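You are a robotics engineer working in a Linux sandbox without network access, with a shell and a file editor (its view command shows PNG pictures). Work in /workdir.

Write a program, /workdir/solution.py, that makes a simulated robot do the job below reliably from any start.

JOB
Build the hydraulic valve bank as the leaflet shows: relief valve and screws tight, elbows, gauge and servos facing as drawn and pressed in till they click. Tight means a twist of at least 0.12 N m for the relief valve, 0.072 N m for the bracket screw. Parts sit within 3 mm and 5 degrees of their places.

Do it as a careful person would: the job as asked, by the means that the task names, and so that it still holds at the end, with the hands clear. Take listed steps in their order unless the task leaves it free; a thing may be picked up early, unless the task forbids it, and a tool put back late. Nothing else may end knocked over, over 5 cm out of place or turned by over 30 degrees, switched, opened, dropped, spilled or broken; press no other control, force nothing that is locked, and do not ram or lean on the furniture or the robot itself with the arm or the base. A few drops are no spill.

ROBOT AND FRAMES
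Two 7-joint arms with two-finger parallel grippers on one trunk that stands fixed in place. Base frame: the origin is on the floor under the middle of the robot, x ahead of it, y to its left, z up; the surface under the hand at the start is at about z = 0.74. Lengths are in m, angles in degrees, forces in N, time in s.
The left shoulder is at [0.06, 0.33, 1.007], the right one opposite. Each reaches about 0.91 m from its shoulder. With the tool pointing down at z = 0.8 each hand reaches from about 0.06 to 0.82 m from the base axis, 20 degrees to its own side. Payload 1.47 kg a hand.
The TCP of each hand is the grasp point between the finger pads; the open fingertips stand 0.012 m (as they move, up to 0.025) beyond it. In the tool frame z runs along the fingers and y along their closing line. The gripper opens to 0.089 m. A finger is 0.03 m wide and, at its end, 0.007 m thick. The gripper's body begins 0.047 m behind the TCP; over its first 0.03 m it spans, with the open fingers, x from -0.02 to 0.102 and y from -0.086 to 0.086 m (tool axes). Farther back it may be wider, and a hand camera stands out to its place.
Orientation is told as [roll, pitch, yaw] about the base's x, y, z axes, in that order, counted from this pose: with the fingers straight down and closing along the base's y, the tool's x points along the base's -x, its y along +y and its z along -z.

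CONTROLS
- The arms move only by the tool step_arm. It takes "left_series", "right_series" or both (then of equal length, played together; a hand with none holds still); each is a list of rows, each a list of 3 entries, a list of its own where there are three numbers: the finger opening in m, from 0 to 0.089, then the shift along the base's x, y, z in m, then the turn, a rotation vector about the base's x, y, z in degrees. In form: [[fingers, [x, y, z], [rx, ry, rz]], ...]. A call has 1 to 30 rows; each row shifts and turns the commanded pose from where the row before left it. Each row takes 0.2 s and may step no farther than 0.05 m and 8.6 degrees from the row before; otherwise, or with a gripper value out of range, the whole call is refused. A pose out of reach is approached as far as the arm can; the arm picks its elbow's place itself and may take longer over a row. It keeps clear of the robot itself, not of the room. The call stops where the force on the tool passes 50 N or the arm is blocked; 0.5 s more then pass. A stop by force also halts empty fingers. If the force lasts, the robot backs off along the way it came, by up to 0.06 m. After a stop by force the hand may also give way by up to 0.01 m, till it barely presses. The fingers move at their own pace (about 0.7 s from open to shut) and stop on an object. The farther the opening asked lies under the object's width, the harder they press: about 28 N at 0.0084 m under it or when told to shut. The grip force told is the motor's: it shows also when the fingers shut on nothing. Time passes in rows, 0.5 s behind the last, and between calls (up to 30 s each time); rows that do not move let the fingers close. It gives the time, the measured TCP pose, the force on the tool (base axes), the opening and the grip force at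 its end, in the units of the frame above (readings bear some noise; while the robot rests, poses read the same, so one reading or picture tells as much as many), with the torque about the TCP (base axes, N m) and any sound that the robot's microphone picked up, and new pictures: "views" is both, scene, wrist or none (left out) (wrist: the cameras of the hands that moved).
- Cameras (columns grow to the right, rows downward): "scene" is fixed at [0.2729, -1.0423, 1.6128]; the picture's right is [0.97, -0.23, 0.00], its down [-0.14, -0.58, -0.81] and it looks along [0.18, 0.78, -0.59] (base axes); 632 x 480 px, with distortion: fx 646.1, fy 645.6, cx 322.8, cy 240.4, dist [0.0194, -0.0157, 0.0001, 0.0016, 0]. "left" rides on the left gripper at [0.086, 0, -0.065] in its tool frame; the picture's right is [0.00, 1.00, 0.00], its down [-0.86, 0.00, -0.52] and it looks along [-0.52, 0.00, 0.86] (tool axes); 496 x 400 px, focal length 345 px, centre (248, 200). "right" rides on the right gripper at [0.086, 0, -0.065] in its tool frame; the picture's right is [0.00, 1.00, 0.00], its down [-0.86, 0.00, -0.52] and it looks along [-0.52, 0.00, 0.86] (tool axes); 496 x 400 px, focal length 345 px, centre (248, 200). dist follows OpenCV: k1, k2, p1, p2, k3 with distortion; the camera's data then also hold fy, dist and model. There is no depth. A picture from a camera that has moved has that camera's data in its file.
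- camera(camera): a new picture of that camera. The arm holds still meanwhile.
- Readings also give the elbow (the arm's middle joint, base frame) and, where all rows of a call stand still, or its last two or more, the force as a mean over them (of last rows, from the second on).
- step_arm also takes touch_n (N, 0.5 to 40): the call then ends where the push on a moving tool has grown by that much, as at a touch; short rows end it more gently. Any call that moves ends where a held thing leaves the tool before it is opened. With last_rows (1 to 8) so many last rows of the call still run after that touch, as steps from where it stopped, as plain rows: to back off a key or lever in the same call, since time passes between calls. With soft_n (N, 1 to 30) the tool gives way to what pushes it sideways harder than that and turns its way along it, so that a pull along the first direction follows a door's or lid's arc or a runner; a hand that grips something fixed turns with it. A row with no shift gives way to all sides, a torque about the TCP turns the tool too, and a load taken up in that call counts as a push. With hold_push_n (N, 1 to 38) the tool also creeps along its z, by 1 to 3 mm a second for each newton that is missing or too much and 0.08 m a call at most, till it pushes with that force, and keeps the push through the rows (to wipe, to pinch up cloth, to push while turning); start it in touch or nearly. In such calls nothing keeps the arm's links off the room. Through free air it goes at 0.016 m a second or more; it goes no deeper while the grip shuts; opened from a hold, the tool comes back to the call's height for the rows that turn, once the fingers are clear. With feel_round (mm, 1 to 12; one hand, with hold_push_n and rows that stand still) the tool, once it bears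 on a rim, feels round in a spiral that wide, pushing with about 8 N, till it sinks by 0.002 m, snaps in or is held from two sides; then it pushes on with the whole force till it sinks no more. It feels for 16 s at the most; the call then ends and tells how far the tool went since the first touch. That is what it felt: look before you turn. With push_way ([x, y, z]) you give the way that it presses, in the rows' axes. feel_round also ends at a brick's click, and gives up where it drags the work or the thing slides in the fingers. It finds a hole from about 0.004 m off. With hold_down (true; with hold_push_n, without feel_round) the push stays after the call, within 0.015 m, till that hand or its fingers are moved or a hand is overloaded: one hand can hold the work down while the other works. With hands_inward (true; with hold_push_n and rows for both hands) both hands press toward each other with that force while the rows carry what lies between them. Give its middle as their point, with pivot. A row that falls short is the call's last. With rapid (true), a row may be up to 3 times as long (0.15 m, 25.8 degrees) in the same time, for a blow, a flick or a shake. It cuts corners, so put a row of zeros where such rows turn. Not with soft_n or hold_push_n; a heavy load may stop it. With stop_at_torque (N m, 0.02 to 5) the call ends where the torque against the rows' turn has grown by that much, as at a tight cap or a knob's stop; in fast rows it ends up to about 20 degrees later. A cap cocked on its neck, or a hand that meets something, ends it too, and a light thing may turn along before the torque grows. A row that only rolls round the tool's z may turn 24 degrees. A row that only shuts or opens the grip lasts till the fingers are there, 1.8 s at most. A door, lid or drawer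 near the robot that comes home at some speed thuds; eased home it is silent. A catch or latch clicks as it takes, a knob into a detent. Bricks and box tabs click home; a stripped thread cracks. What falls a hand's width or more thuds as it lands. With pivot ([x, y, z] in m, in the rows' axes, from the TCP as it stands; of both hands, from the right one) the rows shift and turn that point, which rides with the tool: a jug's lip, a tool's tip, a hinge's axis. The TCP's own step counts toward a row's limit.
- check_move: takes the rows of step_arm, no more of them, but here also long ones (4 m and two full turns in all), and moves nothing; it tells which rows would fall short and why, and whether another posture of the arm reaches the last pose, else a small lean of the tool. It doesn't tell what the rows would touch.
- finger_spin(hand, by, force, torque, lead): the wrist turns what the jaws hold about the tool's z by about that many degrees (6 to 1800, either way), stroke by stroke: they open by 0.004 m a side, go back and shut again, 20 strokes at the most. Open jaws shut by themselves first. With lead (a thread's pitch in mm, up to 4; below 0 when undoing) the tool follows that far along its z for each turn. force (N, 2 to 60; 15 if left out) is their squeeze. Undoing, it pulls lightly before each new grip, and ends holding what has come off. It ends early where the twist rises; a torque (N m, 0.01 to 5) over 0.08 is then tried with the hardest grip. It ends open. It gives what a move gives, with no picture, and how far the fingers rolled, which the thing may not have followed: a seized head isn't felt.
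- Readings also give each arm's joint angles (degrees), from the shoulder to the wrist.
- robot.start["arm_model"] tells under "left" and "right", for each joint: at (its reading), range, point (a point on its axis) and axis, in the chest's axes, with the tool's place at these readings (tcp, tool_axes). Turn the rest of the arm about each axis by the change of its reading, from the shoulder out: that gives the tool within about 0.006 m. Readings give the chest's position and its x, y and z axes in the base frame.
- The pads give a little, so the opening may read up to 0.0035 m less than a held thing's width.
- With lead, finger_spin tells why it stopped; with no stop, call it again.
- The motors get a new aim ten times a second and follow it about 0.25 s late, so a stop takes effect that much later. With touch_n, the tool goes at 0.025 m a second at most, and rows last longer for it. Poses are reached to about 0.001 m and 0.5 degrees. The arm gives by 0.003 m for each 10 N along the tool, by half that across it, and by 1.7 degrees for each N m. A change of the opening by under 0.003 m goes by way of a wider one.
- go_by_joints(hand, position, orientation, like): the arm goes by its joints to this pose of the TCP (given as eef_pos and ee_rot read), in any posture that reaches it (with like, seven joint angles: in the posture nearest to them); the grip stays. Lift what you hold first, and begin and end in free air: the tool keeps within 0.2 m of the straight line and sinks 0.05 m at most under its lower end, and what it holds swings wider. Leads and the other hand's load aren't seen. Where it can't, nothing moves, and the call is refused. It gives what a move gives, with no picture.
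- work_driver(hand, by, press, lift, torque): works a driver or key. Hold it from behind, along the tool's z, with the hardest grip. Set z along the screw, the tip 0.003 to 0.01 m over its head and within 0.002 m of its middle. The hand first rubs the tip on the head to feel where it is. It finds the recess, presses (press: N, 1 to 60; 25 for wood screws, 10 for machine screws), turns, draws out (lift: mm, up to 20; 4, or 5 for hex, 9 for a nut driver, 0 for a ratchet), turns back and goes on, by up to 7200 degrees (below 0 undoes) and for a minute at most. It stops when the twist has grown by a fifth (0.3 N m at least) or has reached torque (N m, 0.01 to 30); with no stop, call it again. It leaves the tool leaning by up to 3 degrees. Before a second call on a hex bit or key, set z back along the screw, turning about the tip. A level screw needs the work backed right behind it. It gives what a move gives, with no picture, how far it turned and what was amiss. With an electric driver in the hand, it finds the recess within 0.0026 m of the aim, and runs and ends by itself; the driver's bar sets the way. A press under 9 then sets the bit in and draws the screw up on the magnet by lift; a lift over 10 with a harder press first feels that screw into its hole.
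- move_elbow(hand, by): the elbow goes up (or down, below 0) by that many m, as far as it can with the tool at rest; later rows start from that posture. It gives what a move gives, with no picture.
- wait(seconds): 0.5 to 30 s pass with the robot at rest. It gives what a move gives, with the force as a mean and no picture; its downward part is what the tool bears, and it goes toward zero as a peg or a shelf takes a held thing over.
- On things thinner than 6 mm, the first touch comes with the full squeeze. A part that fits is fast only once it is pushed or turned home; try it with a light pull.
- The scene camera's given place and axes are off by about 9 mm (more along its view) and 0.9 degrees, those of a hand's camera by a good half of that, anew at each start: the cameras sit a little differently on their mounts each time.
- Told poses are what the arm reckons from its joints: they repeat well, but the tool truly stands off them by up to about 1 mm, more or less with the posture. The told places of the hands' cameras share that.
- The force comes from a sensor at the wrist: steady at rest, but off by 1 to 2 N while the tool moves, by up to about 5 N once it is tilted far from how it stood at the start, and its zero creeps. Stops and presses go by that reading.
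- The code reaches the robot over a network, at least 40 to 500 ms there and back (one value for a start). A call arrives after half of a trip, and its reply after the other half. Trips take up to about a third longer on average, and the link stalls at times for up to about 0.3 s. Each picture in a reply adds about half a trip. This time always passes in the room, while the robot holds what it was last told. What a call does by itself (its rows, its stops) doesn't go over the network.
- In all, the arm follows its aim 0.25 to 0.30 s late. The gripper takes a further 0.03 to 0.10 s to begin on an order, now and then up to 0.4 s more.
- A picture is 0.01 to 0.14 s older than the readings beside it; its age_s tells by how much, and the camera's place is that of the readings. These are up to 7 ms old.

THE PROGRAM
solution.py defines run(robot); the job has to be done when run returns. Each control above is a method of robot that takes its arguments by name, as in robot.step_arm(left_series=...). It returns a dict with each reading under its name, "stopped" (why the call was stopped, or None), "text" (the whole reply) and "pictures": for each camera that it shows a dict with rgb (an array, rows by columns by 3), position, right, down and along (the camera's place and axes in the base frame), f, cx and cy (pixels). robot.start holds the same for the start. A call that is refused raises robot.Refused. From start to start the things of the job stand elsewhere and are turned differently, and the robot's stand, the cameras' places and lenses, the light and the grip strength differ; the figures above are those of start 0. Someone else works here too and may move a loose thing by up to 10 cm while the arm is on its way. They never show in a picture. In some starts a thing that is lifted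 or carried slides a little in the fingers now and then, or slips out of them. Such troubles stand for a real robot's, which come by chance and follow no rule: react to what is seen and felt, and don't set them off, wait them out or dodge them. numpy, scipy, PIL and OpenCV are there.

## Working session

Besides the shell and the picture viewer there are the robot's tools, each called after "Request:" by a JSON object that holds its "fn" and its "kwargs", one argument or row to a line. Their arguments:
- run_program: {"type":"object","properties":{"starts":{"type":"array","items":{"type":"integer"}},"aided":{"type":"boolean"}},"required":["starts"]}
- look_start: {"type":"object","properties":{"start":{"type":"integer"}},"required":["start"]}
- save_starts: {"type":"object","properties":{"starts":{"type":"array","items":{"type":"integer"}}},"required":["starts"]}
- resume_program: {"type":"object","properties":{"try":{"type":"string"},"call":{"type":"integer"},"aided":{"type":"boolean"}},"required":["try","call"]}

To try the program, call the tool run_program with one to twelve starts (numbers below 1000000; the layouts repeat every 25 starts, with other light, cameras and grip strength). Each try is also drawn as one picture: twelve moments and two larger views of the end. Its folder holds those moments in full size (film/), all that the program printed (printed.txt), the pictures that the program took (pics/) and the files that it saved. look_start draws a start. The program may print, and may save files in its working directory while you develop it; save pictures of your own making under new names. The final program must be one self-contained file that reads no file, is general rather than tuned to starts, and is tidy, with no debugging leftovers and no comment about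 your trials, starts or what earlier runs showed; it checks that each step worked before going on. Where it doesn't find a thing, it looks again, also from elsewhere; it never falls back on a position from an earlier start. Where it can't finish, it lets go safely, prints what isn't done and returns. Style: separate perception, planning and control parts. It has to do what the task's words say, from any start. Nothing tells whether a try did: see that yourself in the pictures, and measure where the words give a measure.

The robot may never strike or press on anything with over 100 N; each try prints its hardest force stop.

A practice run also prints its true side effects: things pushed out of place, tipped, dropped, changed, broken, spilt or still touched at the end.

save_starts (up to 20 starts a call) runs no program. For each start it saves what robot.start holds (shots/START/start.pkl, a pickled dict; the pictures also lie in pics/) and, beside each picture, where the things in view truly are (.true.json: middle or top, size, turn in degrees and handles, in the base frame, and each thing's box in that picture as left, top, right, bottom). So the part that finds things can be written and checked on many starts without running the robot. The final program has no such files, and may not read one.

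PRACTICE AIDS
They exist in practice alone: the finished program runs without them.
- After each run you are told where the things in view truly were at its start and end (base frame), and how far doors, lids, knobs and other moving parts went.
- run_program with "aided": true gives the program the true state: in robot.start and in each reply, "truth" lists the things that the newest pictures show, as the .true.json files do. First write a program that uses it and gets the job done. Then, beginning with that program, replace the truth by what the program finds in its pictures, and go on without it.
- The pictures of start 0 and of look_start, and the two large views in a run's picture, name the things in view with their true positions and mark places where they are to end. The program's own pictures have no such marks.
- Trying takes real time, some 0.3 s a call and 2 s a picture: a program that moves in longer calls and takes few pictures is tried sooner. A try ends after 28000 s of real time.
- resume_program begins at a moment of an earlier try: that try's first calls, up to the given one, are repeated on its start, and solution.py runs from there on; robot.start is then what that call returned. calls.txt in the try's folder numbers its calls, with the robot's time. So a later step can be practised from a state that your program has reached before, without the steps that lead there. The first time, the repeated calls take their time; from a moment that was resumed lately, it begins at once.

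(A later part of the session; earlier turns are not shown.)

```bash
cd /workdir && wc -l src/*.py && cat src/e_planning.py
```

```text
    85 src/a_geometry.py
   219 src/b_models.py
   344 src/c_views.py
   395 src/d_search.py
   551 src/e_planning.py
   601 src/f_control.py
  2195 total

# ======================================================================================
# Planning
# ======================================================================================

class Mishap(Exception):
    """A step did not work, and has to be tried anew."""


@dataclass(eq=False)
class Fitting:
    """How a kind of part is held and fitted. Lengths are in mm, heights count from its seat."""
    grips: tuple        # each: the middle between the pads, the closing axis, the width
    depth: float        # it begins to enter at this height,
    let_go: tuple       # and may be let go between these two
    last_grip: tuple = ()  # for pressing or tightening: axis, width, height of the fingertips
    swivels: bool = True   # it goes in facing any way
    twists: tuple = ()     # N m to tighten with: at first, and at last

    @property
    def clicks(self):
        return bool(self.last_grip) and not self.twists

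    @property
    def turns(self):
        return np.arange(-180, 180, 15) if self.swivels else np.zeros(1)


ELBOW_FITTING = Fitting((((0, -4.55, 11.7), Y, 20.9), ((0, -4.55, 14), Y, 20.9), ((0, 0, 12), X, 11.8)), 10, (0, 5),
                        (X, 11.8, 11))
FITTINGS = {
    RELIEF: Fitting((((0, 0, 14.5), Y, 22.4),), 8, (3.3, 4.8), (Y, 22.4, 8.5), twists=(0.16, 0.13)),
    SPOOL: Fitting((((0, 0, 6), Y, 14.6),), 16, (0, 10)),
    COUPLING: Fitting((((0, 0, 9), Y, 14.8), ((0, 0, 12), Y, 14.8)), 5.7, (0, 2)),
    GAUGE: Fitting((((0, 0, 13), Y, 27.6),), 9, (4.5, 4.5), (Y, 27.6, 12)),
    RED_ELBOW: ELBOW_FITTING,
    BLUE_ELBOW: ELBOW_FITTING,
    PLATE: Fitting((((0, 0, 2), Y, 47.2), ((0, -0.4, 2), X, 55.2)), 4.5, (0, 0), swivels=False),
    SCREW: Fitting((((0, 0, 2), Y, 9),), 12, (5, 8), (Y, 9, 3), twists=(0.085, 0.045)),
    SERVO: Fitting((((0, 0, 12.5), Y, 29.4), ((0, 0, 16), Y, 29.4), ((0, 0, 14), X, 14.7)), 8.2, (0, 3),
                   (Y, 29.4, 2.6), swivels=False)}
PLAY = 7 * MM
DRAG = 35 * MM
STEEPEST = 67
# Where a part may sit on the pads: across the finger, and how far behind its tip.
PAD_PLACES = ((0, 7), (0, 5), (0, 3.5), (8, 6), (-8, 6), (11, 4.5), (-11, 4.5), (-12.5, 4), (-13, 3), (-13.2, 2))


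@dataclass(eq=False)
class Hold:
    """A way to hold a part: the tool's pose in the part's frame, and the width between the pads."""
    tool: np.ndarray
    width: float
    cost: float = 0.0
    rough: bool = False


def hold_at(middle, axis, width, slant, across, behind):
    """The hold that comes at a part `slant` degrees off its top."""
    forward = turn(axis, slant) @ -Z
    rotation = np.transpose([np.cross(axis, forward), axis, forward])
    place = np.multiply(middle, MM) - rotation @ [across * MM, 0, finger_reach(width * MM) - behind * MM]
    return Hold(pose(rotation, place), width * MM, 8 / min(FINGER_HALF_WIDTH - abs(across), behind) + abs(across) / 15)


@functools.cache
def skin_of(kind):
    return kind.shape.skin(max(1.5 * MM, kind.shape.radius / 40))


@functools.cache
def holds_for(kind):
    """All the holds in which nothing but the pads meets a part."""
    holds, margin = [], max(0.5 * MM, kind.shape.radius / 50)
    slants = [0] + [s * a for a in (10, 20, 25, 30, 40, 50, 65, 90, 115, 130, 150) for s in (-1, 1)] + [180]
    for middle, axis, width in FITTINGS[kind].grips:
        hand = Shape(finger_solids(width * MM + 4 * margin) + HAND_BODY.solids[:1])
        for side, slant, place in itertools.product((1,) if kind.round else (1, -1), slants, PAD_PLACES):
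            hold = hold_at(middle, side * axis, width, slant, *place)
            points = apply(inverse(hold.tool), skin_of(kind))
            if hand.depth_inside(points[abs(points[:, 1]) > hold.width / 2 + 1.5 * margin]).max(initial=-1) < -margin:
                holds.append(hold)
    return holds


def rough_holds(thing):
    """Holds at any heading, on whatever stands out of a part as it lies. They only serve to get it out of a tight spot."""
    holds, points = [], apply(thing.pose, skin_of(thing.kind)) - thing.middle
    for yaw, tilt in itertools.product(range(0, 360, 15), (0, -20, 20)):
        rotation = turn(Z, yaw) @ turn(Y, tilt) @ TOOL_DOWN
        x, y, z = (points @ rotation).T
        for across, depth in itertools.product(np.array([0, -8, 8, -13, 13]) * MM, np.array([5, 7, 9, 12, 16]) * MM):
            covered = (abs(x - across) < 14 * MM) & (z < z.min() + depth - MM)
            if covered.sum() > 8:
                low, high = y[covered].min(), y[covered].max()
                one, other = (np.c_[x, z][covered & (abs(y - face) < 0.7 * MM)] for face in (low, high))
                skew, width = norm(one[:, None] - other).min() / (high - low + MM), np.ceil((high - low) / (2 * MM)) * 2 * MM
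                if skew < 0.4 and 4 * MM < width < 0.07:
                    place = thing.middle + rotation @ [across, (low + high) / 2, z.min() + depth - finger_reach(width)]
                    cost = 10 * skew + 20 * MM / depth + (abs(across) + abs(one[:, 0].mean() + other[:, 0].mean())) / (8 * MM)
                    holds.append(Hold(inverse(thing.pose) @ pose(rotation, place), width, cost, rough=True))
    return holds


def fingertip_contacts():
    """Poses of the tool, upright and leaning, in which its shut fingertips bear on the origin from along z."""
    contacts = [(X, 0, x, y) for x in (0, -8, 8, -12, 12) for y in (0, -4, 4)]
    for tilt in (-35, -20, 20, 35):
        contacts += [(X, tilt, x, 7 * np.sign(tilt)) for x in (0, -10, 10)] + [(Y, tilt, -FINGER_HALF_WIDTH * np.sign(tilt), 0)]
    contacts += [(Y, tilt, -FINGER_HALF_WIDTH * np.sign(tilt), 0) for tilt in (-50, 50)] + [(X, tilt, 0, 7 * np.sign(tilt)) for tilt in (-50, 50)]
    return np.array([pose(turn(axis, tilt)) @ pose(position=(-x * MM, -y * MM, -finger_reach(0))) for axis, tilt, x, y in contacts])


@functools.cache
def hand_points(width):
    """Points on the fingers as they open from a width, and points on the rest of the hand."""
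    solids = finger_solids(width + PLAY)
    fingers = np.vstack([Shape(solids[0:2] + solids[4:6]).skin(4 * MM), Shape(finger_solids(width)[::4]).skin(4 * MM)])
    return fingers, np.vstack([Shape(solids[2:4] + solids[6:8]).skin(10 * MM), HAND_BODY.skin(12 * MM)])


def turned_about(kind, where):
    """The poses in which a part takes up the same room."""
    if not kind.round:
        return where[None]
    level = heading(where[2, :3]) if abs(where[2, 2]) < 0.98 else 0
    return where @ pose(turn(Z, level + np.arange(0, 360, 15)))


def rests_for(thing, rough):
    """The directions in a part that may point up when it is put down. From a rough hold it goes down as it lay."""
    rests = [thing.pose[2, :3]] if rough else [(1, 0, 0) if up[0] and thing.kind.round else up for up in thing.kind.rests[:3]]
    if thing.pose[2, 2] < -0.7:  # a part on its head stays so, or is let go so that it tips onto its side
        rests += [(0, 0, -1), (1, 0, -0.5), (0, 1, -0.5)]
    return rests


class Chain:
    """Kinematics of one arm. Joint angles are in degrees, one posture to a row."""

    STIFFNESS = np.array([0, 0, 1.0, 0, 0.15, 0, 0])

    def __init__(self, start, side):
        model = start["arm_model"][side]
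        chest = pose(np.transpose(start["chest axes"]), start["chest position"])
        self.at = np.array(model["at"])
        self.low, self.high = np.transpose(model["range"]) + np.array([[5, 5, 5, 33, 5, 5, 8], [-5] * 6 + [-8]])
        self.points = apply(chest, model["point"])
        self.axes = np.array(model["axis"]) @ chest[:3, :3].T
        self.tool = chest @ pose(np.transpose(model["tool_axes"]), model["tcp"])
        self.shoulder = self.points[1]

    def forward(self, joints):
        """The tool's poses, and a point on each joint and its axis."""
        link = np.tile(np.eye(4), (len(joints), 1, 1))
        points, axes = [], []
        for i, (point, axis) in enumerate(zip(self.points, self.axes)):
            points.append(apply(link, point))
            axes.append(link[:, :3, :3] @ axis)
            rotation = turn(axis, joints[:, i] - self.at[i])
            link = link @ pose(rotation, point - rotation @ point)
        return link @ self.tool, np.stack(points, 1), np.stack(axes, 1)

    def forearm(self, joints):
        """Middles of balls that cover the arm from the elbow to the wrist."""
        _, points, axes = self.forward(joints)
        along = points[:, 3, None] + np.linspace(0, 1, 8)[:, None] * (points[:, 5] - points[:, 3])[:, None]
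        return np.concatenate([along, points[:, 5, None] + [[-0.035], [0.035]] * axes[:, 5, None]], 1)

    def strain(self, joints):
        """How far postures are from an easy one: elbow up, wrist straight, no joint near its end."""
        room = np.minimum(joints - self.low, self.high - joints)
        crowding = 1.5 * np.clip(1 - room / 28, 0, 1) ** 2 + 6 * np.clip(1 - room / 10, 0, 1)
        return (self.STIFFNESS * np.radians(joints) ** 2 + crowding).sum(-1)

    def follow(self, goals, joints, rounds=16, spin=False):
        """Postures near `joints` that reach the goals, and which of them do. With `spin` the last joint may wrap round."""
        joints = np.array(joints, float)
        for i in range(rounds + 1):
            tool, points, axes = self.forward(joints)
            twist = rotvec(goals[..., :3, :3] @ np.swapaxes(tool[:, :3, :3], 1, 2))
            error = np.hstack([goals[..., :3, 3] - tool[:, :3, 3], 0.2 * twist])
            if i == rounds:
                return joints, (norm(error) < MM) & (abs(joints[:, 6]) <= self.high[6])
            motion = np.concatenate([np.cross(axes, tool[:, None, :3, 3] - points), 0.2 * axes], 2)
            jacobian = np.swapaxes(motion, 1, 2)
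            inverse_jacobian = motion @ np.linalg.inv(jacobian @ motion + 1e-4 * np.eye(6))
            crowding = np.clip(1 - (joints - self.low) / 25, 0, 1) - np.clip(1 - (self.high - joints) / 25, 0, 1)
            ease = (crowding - self.STIFFNESS * np.radians(joints)) * 0.3 * (spin and i < rounds - 5)
            step = ease + (inverse_jacobian @ (error[..., None] - jacobian @ ease[..., None]))[..., 0]
            joints += np.degrees(step * np.minimum(1, 0.6 / np.maximum(abs(step[:, :6]).max(1, keepdims=True), 1e-9)))
            joints[:, :6] = np.clip(joints[:, :6], self.low[:6], self.high[:6])
            joints[:, 6] = wrap(joints[:, 6]) if spin else joints[:, 6]

    def postures(self, goals):
        """Several postures for each goal, and their strain; it is endless for those that fall short."""
        wrists = ((0, 60), (0, -30), (80, 60), (-80, 60), (150, 40), (-150, 40))
        seeds = np.tile([[0.0, 20, 0, 90, roll, bend, 0] for roll, bend in wrists], (len(goals), 1))
        goals = goals.repeat(len(wrists), 0)
        seeds[:, 0] = heading(apply(goals, -0.25 * Z) - self.shoulder)
        tool, _, axes = self.forward(seeds)
        off = np.swapaxes(tool[:, :3, :3], 1, 2) @ goals[:, :3, :3]
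        roll = np.arctan2(off[:, 1, 0] - off[:, 0, 1], off[:, 0, 0] + off[:, 1, 1])
        seeds[:, 6] = np.degrees(roll) * np.sign((axes[:, 6] * tool[:, :3, 2]).sum(1))
        joints, reached = self.follow(goals, seeds, 20, spin=True)
        return joints.reshape(-1, len(wrists), 7), np.where(reached, self.strain(joints), np.inf).reshape(-1, len(wrists))


class Obstacles:
    """The heights over the bench, widened by several margins."""

    MARGINS = (1, 3, 6, 9, 14)
    TIGHTNESS = np.array([np.inf, 2.5, 0.7, 0])
    LINK_RADIUS = 48

    def __init__(self, heights):
        cv2.circle(heights, np.int32(plan_cells(np.zeros(3), MM)).tolist(), 140, 0.46 / STEP, -1)
        self.for_links = cv2.dilate(heights, np.ones((2 * self.LINK_RADIUS - 9,) * 2))[..., None]
        layers = []
        for step in np.diff((0,) + self.MARGINS):
            layers.append(cv2.dilate(layers[-1] if layers else heights, cv2.getStructuringElement(cv2.MORPH_ELLIPSE, (2 * step + 1,) * 2)))
        layers = np.dstack(layers)
        self.for_fingers, self.for_body = layers[..., :3], layers[..., 2:]

    @staticmethod
    def clearances(layers, points):
        """How far points are over each layer."""
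        return points[..., 2:] - TABLE - lookup(layers, plan_cells(points, MM)) * np.float32(STEP)

    def room(self, layers, points, above):
        """How many of the margins each set of points keeps."""
        return (self.clearances(layers, points).min(-2) > above).sum(-1)

    def tightness(self, tools, width, above=0.0):
        """What it costs to have the hand at these poses; it is endless where the hand doesn't fit."""
        fingers, body = map(np.float32, hand_points(width))
        rooms = np.zeros(len(tools), int)
        tips = box((-15.7, 15.7), (-width / 2 / MM - 9, width / 2 / MM + 9), (0, finger_reach(width) / MM), DARK).corners
        hopeful = np.flatnonzero(apply(tools, tips)[..., 2].min(1) > TABLE)
        for batch in np.array_split(hopeful, 1 + len(hopeful) // 50):
            rooms[batch] = self.room(self.for_fingers, apply(np.float32(tools[batch]), fingers), 0.8 * MM + above)
            batch = batch[rooms[batch] > 0]
            rooms[batch] = np.minimum(rooms[batch], self.room(self.for_body, apply(np.float32(tools[batch]), body), 4 * MM + above))
        return self.TIGHTNESS[rooms]

    def clear_of(self, balls):
        return self.room(self.for_links, balls, self.LINK_RADIUS * MM) > 0

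    def in_sight(self, eyes, point):
        """Which eyes have a point in plain view."""
        line = point + np.linspace(0.25, 1, 30)[:, None] * (eyes - point)[:, None]
        return self.room(self.for_fingers, line, 0) > 0


@dataclass(eq=False)
class Stance:
    """A pose of the tool, and a posture of one arm that reaches it."""
    side: str
    tool: np.ndarray
    joints: np.ndarray


def camera_at(eye, bearing, pitch):
    """The tool's pose with its camera at `eye`, looking `pitch` degrees off straight down toward a bearing."""
    rotation = turn(Z, bearing + 180) @ turn(Y, CAMERA_PITCH + pitch) @ TOOL_DOWN
    return pose(rotation, eye - rotation @ CAMERA_PLACE)


def survey_poses(chain, again=0):
    """Poses from which one hand's camera sees its half of the bench; each time `again` they are a little different."""
    own = np.sign(chain.shoulder[1])
    shift = turn(Z, 135 * again) @ X * 0.04 * bool(again)
    spots = [(0.48, 0.35, 1.12, 0), (0.48, 0.08, 1.12, 0), (0.70, 0.08, 1.12, 0), (0.70, 0.35, 1.12, 0), (0.70, 0.62, 1.12, 0),
             (0.52, 0.16, 1.28, 25), (0.50, 0.52, 1.28, 25), (0.22, 0.73, 1.12, 0), (0.40, 0.62, 1.15, 0)]
    eyes = np.array(spots)[:, :3] * [1, own, 1] + shift
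    return camera_at(eyes, heading(eyes - chain.shoulder), np.array(spots)[:, 3])


class Planner:
    """Chooses hands, holds and ways for the bench as it stands, without the thing that is being moved.

    The more `setbacks` there have been, the more chance has a say, so that a step that failed is tried in another way.
< truncated lines 291-334 >
...art may have in its seat."""
        fitting = FITTINGS[seat.kind]
        (low, high), askew = fitting.let_go, fitting.clicks * fitting.turns[:, None]
        places = self.bench.seat_pose(seat) @ pose(turn(Z, fitting.turns))
        costs, rises = self.costs(places, holds, sides, np.linspace(low, high, 1 + int((high - low) / 1.3)) * MM)
        costs = {side: costs[side] + np.where(askew, 5 + abs(askew) / 90, 0) for side in sides}
        return costs, np.where(askew, high * MM, rises)  # a part that faces the wrong way must not click yet

    def open_room(self):
        """How far the bench is bare round each cell of the plan."""
        bare = self.obstacles.for_fingers[::2, ::2, 0] < MM / STEP
        return cv2.distanceTransform(np.uint8(bare) & filled(self.bench.outline), cv2.DIST_L2, 5) * PLAN_CELL

    def free_places(self, poses, kind, near):
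        """Spot by spot, the handiest first, those of a part's resting poses for which there is room."""
        room, plenty = self.open_room(), max(0.06, kind.shape.radius + 0.01)
        worth = np.where(room > 0.03, np.minimum(room, plenty) * 8 - norm(PLAN - near[:2]) - 1.5 * np.clip(PLAN[..., 0] - 0.6, 0, 1), -9)
        for _ in range(12):
            spot = PLAN[np.unravel_index(worth.argmax(), worth.shape)]
            worth[norm(PLAN - spot) < 0.09] = -9
            places = shifted(poses, np.r_[spot, 0])
            fits = lookup(room, plan_cells(apply(places, skin_of(kind)[::5]))).min(1) > 6 * MM
            if fits.any():
                yield places[fits]

    def halfway(self, thing, seat, holds, taking, rests):
        """Where to put a part down, with one of `rests` up, so that it can be fitted from there: the cost, hand, hold and pose.

        `taking` tells for each hand what it costs to have the part in each of `holds`.
        """
        kind, later = thing.kind, holds_for(thing.kind)
        fitting = {side: costs.min(0) + [hold.cost for hold in later] for side, costs in self.seat_costs(seat, later, self.chains)[0].items()}
        fittable, easiest = np.isfinite(np.min(list(fitting.values()), 0)), np.min(list(taking.values()), 0)
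        takable = np.isfinite(easiest) & (easiest <= np.sort(easiest)[:10 if holds[0].rough else 120].max())
        best, good = (np.inf,), 0
        for places in self.free_places(resting(kind, rests, 30, kind.floors[-1]), kind, (thing.middle + self.bench.block.middle) / 2):
            turns = np.array([turned_about(kind, where) for where in places])
            shape = turns.shape[:2] + (-1,)
            puts, drops = self.costs(turns.reshape(-1, 4, 4), holds, taking, np.array([0, 1.5, 3, 6, 12]) * MM, takable)
            takes = self.costs(turns.reshape(-1, 4, 4), later, self.chains, wanted=fittable)[0]
            onward = np.min([(takes[side] + fitting[side]).reshape(shape).min((1, 2)) for side in takes], 0)
            onward = np.minimum(onward, 40 + 30 * np.clip(-places[:, 2, 2], 0, 1))
            for side in taking:
                costs = (puts[side] + taking[side] + drops / (2 * MM)).reshape(shape) + onward[:, None, None]
                place, variant, hold = least = np.unravel_index(costs.argmin(), costs.shape)
                where = shifted(turns[place, variant], drops.reshape(shape)[least] * Z)
                best = min(best, (costs.min(), side, hold, where), key=lambda choice: choice[0])
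            good += best[0] < 40 or holds[0].rough
            if good == 3:
                break
        return best

    def grasp(self, thing, seat, handy, rough=False):
        """How to pick a part up: the stance and the hold, or None. The hand that is `handy` is preferred."""
        places = thing.pose[None] if rough else turned_about(thing.kind, thing.pose)
        holds = rough_holds(thing) if rough else holds_for(thing.kind)
        taking = self.costs(places, holds, self.chains)[0] if holds else {}
        for side in taking:
            taking[side] += [hold.cost + 0.5 * (side != handy) for hold in holds]
            taking[side] += 3 * (thing.kind is GAUGE) * abs(places[:, None, :3, 0] @ thing.pose[:3, 0])
        least = {side: costs.min(0) for side, costs in taking.items()}
        if np.isinf(list(least.values())).all():
            return None
        choices = [(np.inf,)]
        if not rough:
            for side, costs in self.seat_costs(seat, holds, self.chains)[0].items():
                totals = least[side] + costs.min(0)
                choices.append((totals.min(), side, totals.argmin()))
        if min(choices)[0] > 13 + min(self.setbacks, 6):
            choices.append(self.halfway(thing, seat, holds, least, rests_for(thing, rough))[:3])
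        if np.isinf(min(choices)[0]):
            return None
        _, side, hold = min(choices)
        tool = places[taking[side][:, hold].argmin()] @ holds[hold].tool
        with contextlib.suppress(Mishap):
            return self.stance(side, tool), replace(holds[hold], tool=inverse(thing.pose) @ tool)
        return None

    def dragging(self, thing):
        """How to draw a lying part into the open under the shut fingertips: the stance on its top and the shift, or None."""
        points = apply(thing.pose, skin_of(thing.kind))
        shifts = turn(Z, np.arange(0, 360, 15)) @ X * DRAG
        ways = np.linspace(0 * shifts, shifts, 8, axis=1)
        clashes = (self.obstacles.clearances(self.obstacles.for_fingers, points + ways[:, :, None])[..., 0] < -6 * MM).mean(2)
        room = lookup(self.open_room(), plan_cells(thing.middle + shifts)) * (clashes.max(1) <= clashes[:, 0] + 0.01)
        if (thing.pose[2, 2] > 0.9 and thing.kind is not PLATE) or room.max() < 15 * MM:
            return None
        far = np.min([norm((thing.middle + shifts - chain.shoulder)[:, :2]) for chain in self.chains.values()], 0)
        worth = np.where(room < 15 * MM, -1, room - 3 * np.clip(far - 0.7, 0, None))
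        way, tops = ways[worth.argmax()], points[points[:, 2] > points[:, 2].max() - MM]
        top = tops[tops @ way[-1] >= np.median(tops @ way[-1])].mean(0)
        tools = pose(turn(Z, np.arange(0, 360, 15)) @ TOOL_DOWN, top)[:, None] @ fingertip_contacts()
        tools, choices = tools.reshape(-1, 4, 4), []
        costs = np.max([self.obstacles.tightness(shifted(tools, shift), 0) for shift in way[::2]], 0) + norm(tools[:, :2, 3] - top[:2]) / 0.01
        tools, costs = tools[np.isfinite(costs)], costs[np.isfinite(costs)]
        for side in self.chains if len(tools) else ():
            totals = costs + self.reach(side, tools)[0] + self.reach(side, shifted(tools, way[-1]))[0]
            choices.append((totals.min(), side, totals.argmin()))
        cost, side, best = min(choices, default=(np.inf, None, None))
        return (self.stance(side, tools[best]), way[-1]) if np.isfinite(cost) else None

    def seating(self, side, seat, hold):
        """For a held part, its turn in the seat and the height at which to let it go; None if it can't get there."""
        costs, rises = self.seat_costs(seat, [hold], [side])
        best = costs[side].argmin()
        return (FITTINGS[seat.kind].turns[best], rises[best, 0]) if np.isfinite(costs[side].min()) and not hold.rough else None

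    def laying(self, side, thing, seat, hold):
        """The pose on the bench for a held part: one that it rests in, or else one from which it tips into such a pose."""
        up, rests = thing.pose[2, :3], rests_for(thing, hold.rough)
        for rests in (rests, up + 1.5 * unit(np.array(rests, float)), [up]):
            best = self.halfway(thing, seat, [hold], {side: np.zeros(1)}, rests)
            if np.isfinite(best[0]):
                return best[3]
        raise Mishap(f"there is no room to put the {thing.kind.name} down")

    def squaring(self, thing):
        """The turn that sets a servo square in its rack. Standing crosswise it is wedged, and would take the rack along."""
        racks = cv2.connectedComponents(np.uint8(self.bench.furniture > 0))[1]
        near = racks[(norm(PLAN - thing.middle[:2]) < 0.025) & (racks > 0)]
        if thing.kind is not SERVO or thing.pose[2, 2] < 0.97 or not len(near):
            return 0
        corners = cv2.boxPoints(cv2.minAreaRect(np.float32(PLAN[racks == np.bincount(near).argmax()] / MM)))
        return wrap(4 * (heading(corners[1] - corners[0]) - heading(thing.pose[:3, 0]))) / 4

    def last_grip(self, thing, angle, handy):
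        """How to work a part from straight above, or None: the stance, the hold, and as much of a turn by `angle` as there is room for."""
        axis, width, tips = FITTINGS[thing.kind].last_grip
        holds = [hold_at((0, 0, tips + 1), side * axis, width, 0, 0, 1) for side in (1, -1)]
        tools = (turned_about(thing.kind, thing.pose)[:, None] @ np.array([hold.tool for hold in holds])).reshape(-1, 4, 4)
        sweep, choices = np.linspace(0, angle, 13), []
        tightness = np.array([self.obstacles.tightness(tools @ pose(turn(Z, -part)), width * MM, -0.5 * MM) for part in sweep])
        for side, chain in self.chains.items():
            strain, joints = self.reach(side, tools)
            rolls = joints[:, 6] + np.outer(sweep, chain.forward(joints)[2][:, 6, 2])
            free = np.logical_and.accumulate(np.isfinite(tightness) & (abs(rolls) < chain.high[6]))
            costs = np.where(free[1], strain + np.where(free, tightness, 15).mean(0) + 0.5 * (side != handy), np.inf)
            best = costs.argmin()
            choices.append((costs[best], side, Stance(side, tools[best], joints[best]), sweep[free[:, best].sum() - 1]))
        cost, _, stance, room = min(choices)
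        return (stance, Hold(inverse(thing.pose) @ stance.tool, width * MM), room) if np.isfinite(cost) else None

    def hover(self, stance, width, offsets):
        """The stance at the first of some offsets (mm back along the fingers, mm up) that is free and within reach."""
        chain = self.chains[stance.side]
        tools = shifted(stance.tool, np.array(offsets) @ [-stance.tool[:3, 2], Z] * MM)
        joints, reached = chain.follow(tools, np.tile(stance.joints, (len(tools), 1)))
        free = reached & np.isfinite(self.obstacles.tightness(tools, width)) & self.obstacles.clear_of(chain.forearm(joints))
        if not free.any():
            raise Mishap("there is no room over the place")
        return Stance(stance.side, tools[free.argmax()], joints[free.argmax()])

    def viewpoint(self, point, distance, now, earlier=()):
        """A stance from which to see a point, from another side than the earlier views. `now` has each free arm's posture."""
        bearings, pitches = np.meshgrid(np.arange(0, 360, 30), (-CAMERA_PITCH, -15, 0, 25))
        ways = turn(Z, bearings.ravel()) @ turn(Y, -pitches.ravel()) @ -Z
        eyes = np.vstack([point - ways * distance, point - ways * (distance + 0.07)])
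        tools = camera_at(eyes, np.tile(bearings.ravel(), 2), np.tile(pitches.ravel(), 2))
        costs = self.obstacles.tightness(tools, 60 * MM, 10 * MM) + 20 * (norm(eyes - point) - distance)
        costs += 8 * ~self.obstacles.in_sight(eyes, point) + angle_between(eyes - point, Z) / 60
        for view in earlier:
            costs += np.clip(40 - angle_between(eyes - point, view.eye - point), 0, 40) / 6
        choices = []
        for order, (side, posture) in enumerate(now.items()):
            strain, joints = self.reach(side, tools)
            totals = costs + strain + abs(joints - posture).max(1) / 120 + 3 * order
            choices.append((totals.min(), Stance(side, tools[totals.argmin()], joints[totals.argmin()])))
        cost, stance = min(choices, key=lambda choice: choice[0])
        if np.isinf(cost):
            raise Mishap("a place can't be looked at")
        return stance

    def route(self, start, goal, width, load, lowest):
        """The lowest free way from one stance to another, at least `lowest` over the bench: a pose to rise to, and postures to pass.

        `load` has points on the held part, in the tool's frame.
        """
        chain = self.chains[start.side]
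        ends, postures = np.array([start.tool, goal.tool]), np.array([start.joints, goal.joints])
        inward = unit((chain.shoulder - ends[:, :3, 3]) * [1, 1, 0])

        def is_clear(joints, margin):
            tools = chain.forward(joints)[0]
            return (self.obstacles.tightness(tools, width, margin).max() < 3 - margin / (3 * MM)
                    and self.obstacles.clear_of(chain.forearm(joints)).all()
                    and self.obstacles.room(self.obstacles.for_body, apply(tools, load), margin).min() > 0)

        levels = np.array([0, 0.09, 0.12, 0.16, 0.21, 0.27, 0.33, 0.4])
        for level, drawn_in in itertools.product(TABLE + levels[levels >= lowest], (0, 0.4, -0.4)):
            rises = np.clip(level - ends[:, 2, 3], 0, None)[:, None]
            joints, reached = chain.follow(shifted(ends, rises * (Z + drawn_in * inward)), postures)
            path = np.linspace(*joints, 3 + int(abs(joints[1] - joints[0]) @ [0.7, 0.7, 0.5, 0.5, 0.25, 0.25, 0.12]))
            slanting = (rises[:, 0] > 0) & (~reached | bool(drawn_in))
            if is_clear(path, 8 * MM) and all(is_clear(slant[1:], 0) for slant in np.linspace(postures, joints, 8, axis=1)[slanting]):
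                return chain.forward(joints)[0][0], self.legs(chain, path)
        raise Mishap("no way is clear for the arm")

    def legs(self, chain, path):
        """Postures on a path between which the tool keeps near the straight line."""
        places = chain.forward(path)[0][:, :3, 3]
        bulge = norm(places - np.linspace(places[0], places[-1], len(path))).max()
        if len(path) < 5 or (bulge < 0.08 and places[:, 2].min() > places[[0, -1], 2].min() - 0.02):
            return [path[-1]]
        return self.legs(chain, path[:len(path) // 2 + 1]) + self.legs(chain, path[len(path) // 2:])


def leaning_side(servo):
    """A servo that lies on its side goes in with the hand leaning toward one end of the block: +1 or -1."""
    return np.round(servo.pose[2, 0])


def next_seat(bench):
    """The seat to fill next. The servos' are taken from such an end that the hand always leans over an empty one."""
    seats = [seat for seat in SEATS if seat not in bench.fitted]
    if seats[0].kind is not SERVO:
        return seats[0]
    taken = sum(seat.place[0] for seat in bench.fitted if seat.kind is SERVO)
    way = -taken or sum(leaning_side(thing) for thing in bench.loose if thing.kind is SERVO)
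    return min(seats, key=lambda seat: way * seat.place[0])


def parts_for(seat, bench):
    """The loose parts that would do for a seat, the best first."""
    way = -np.sign(sum(other.place[0] for other in [seat, *bench.fitted] if other.kind is SERVO))
    return sorted((thing for thing in bench.loose if thing.kind is seat.kind), key=lambda thing: (
        thing.failures, way * leaning_side(thing), norm(thing.middle - bench.seat_pose(seat)[:3, 3])))
```

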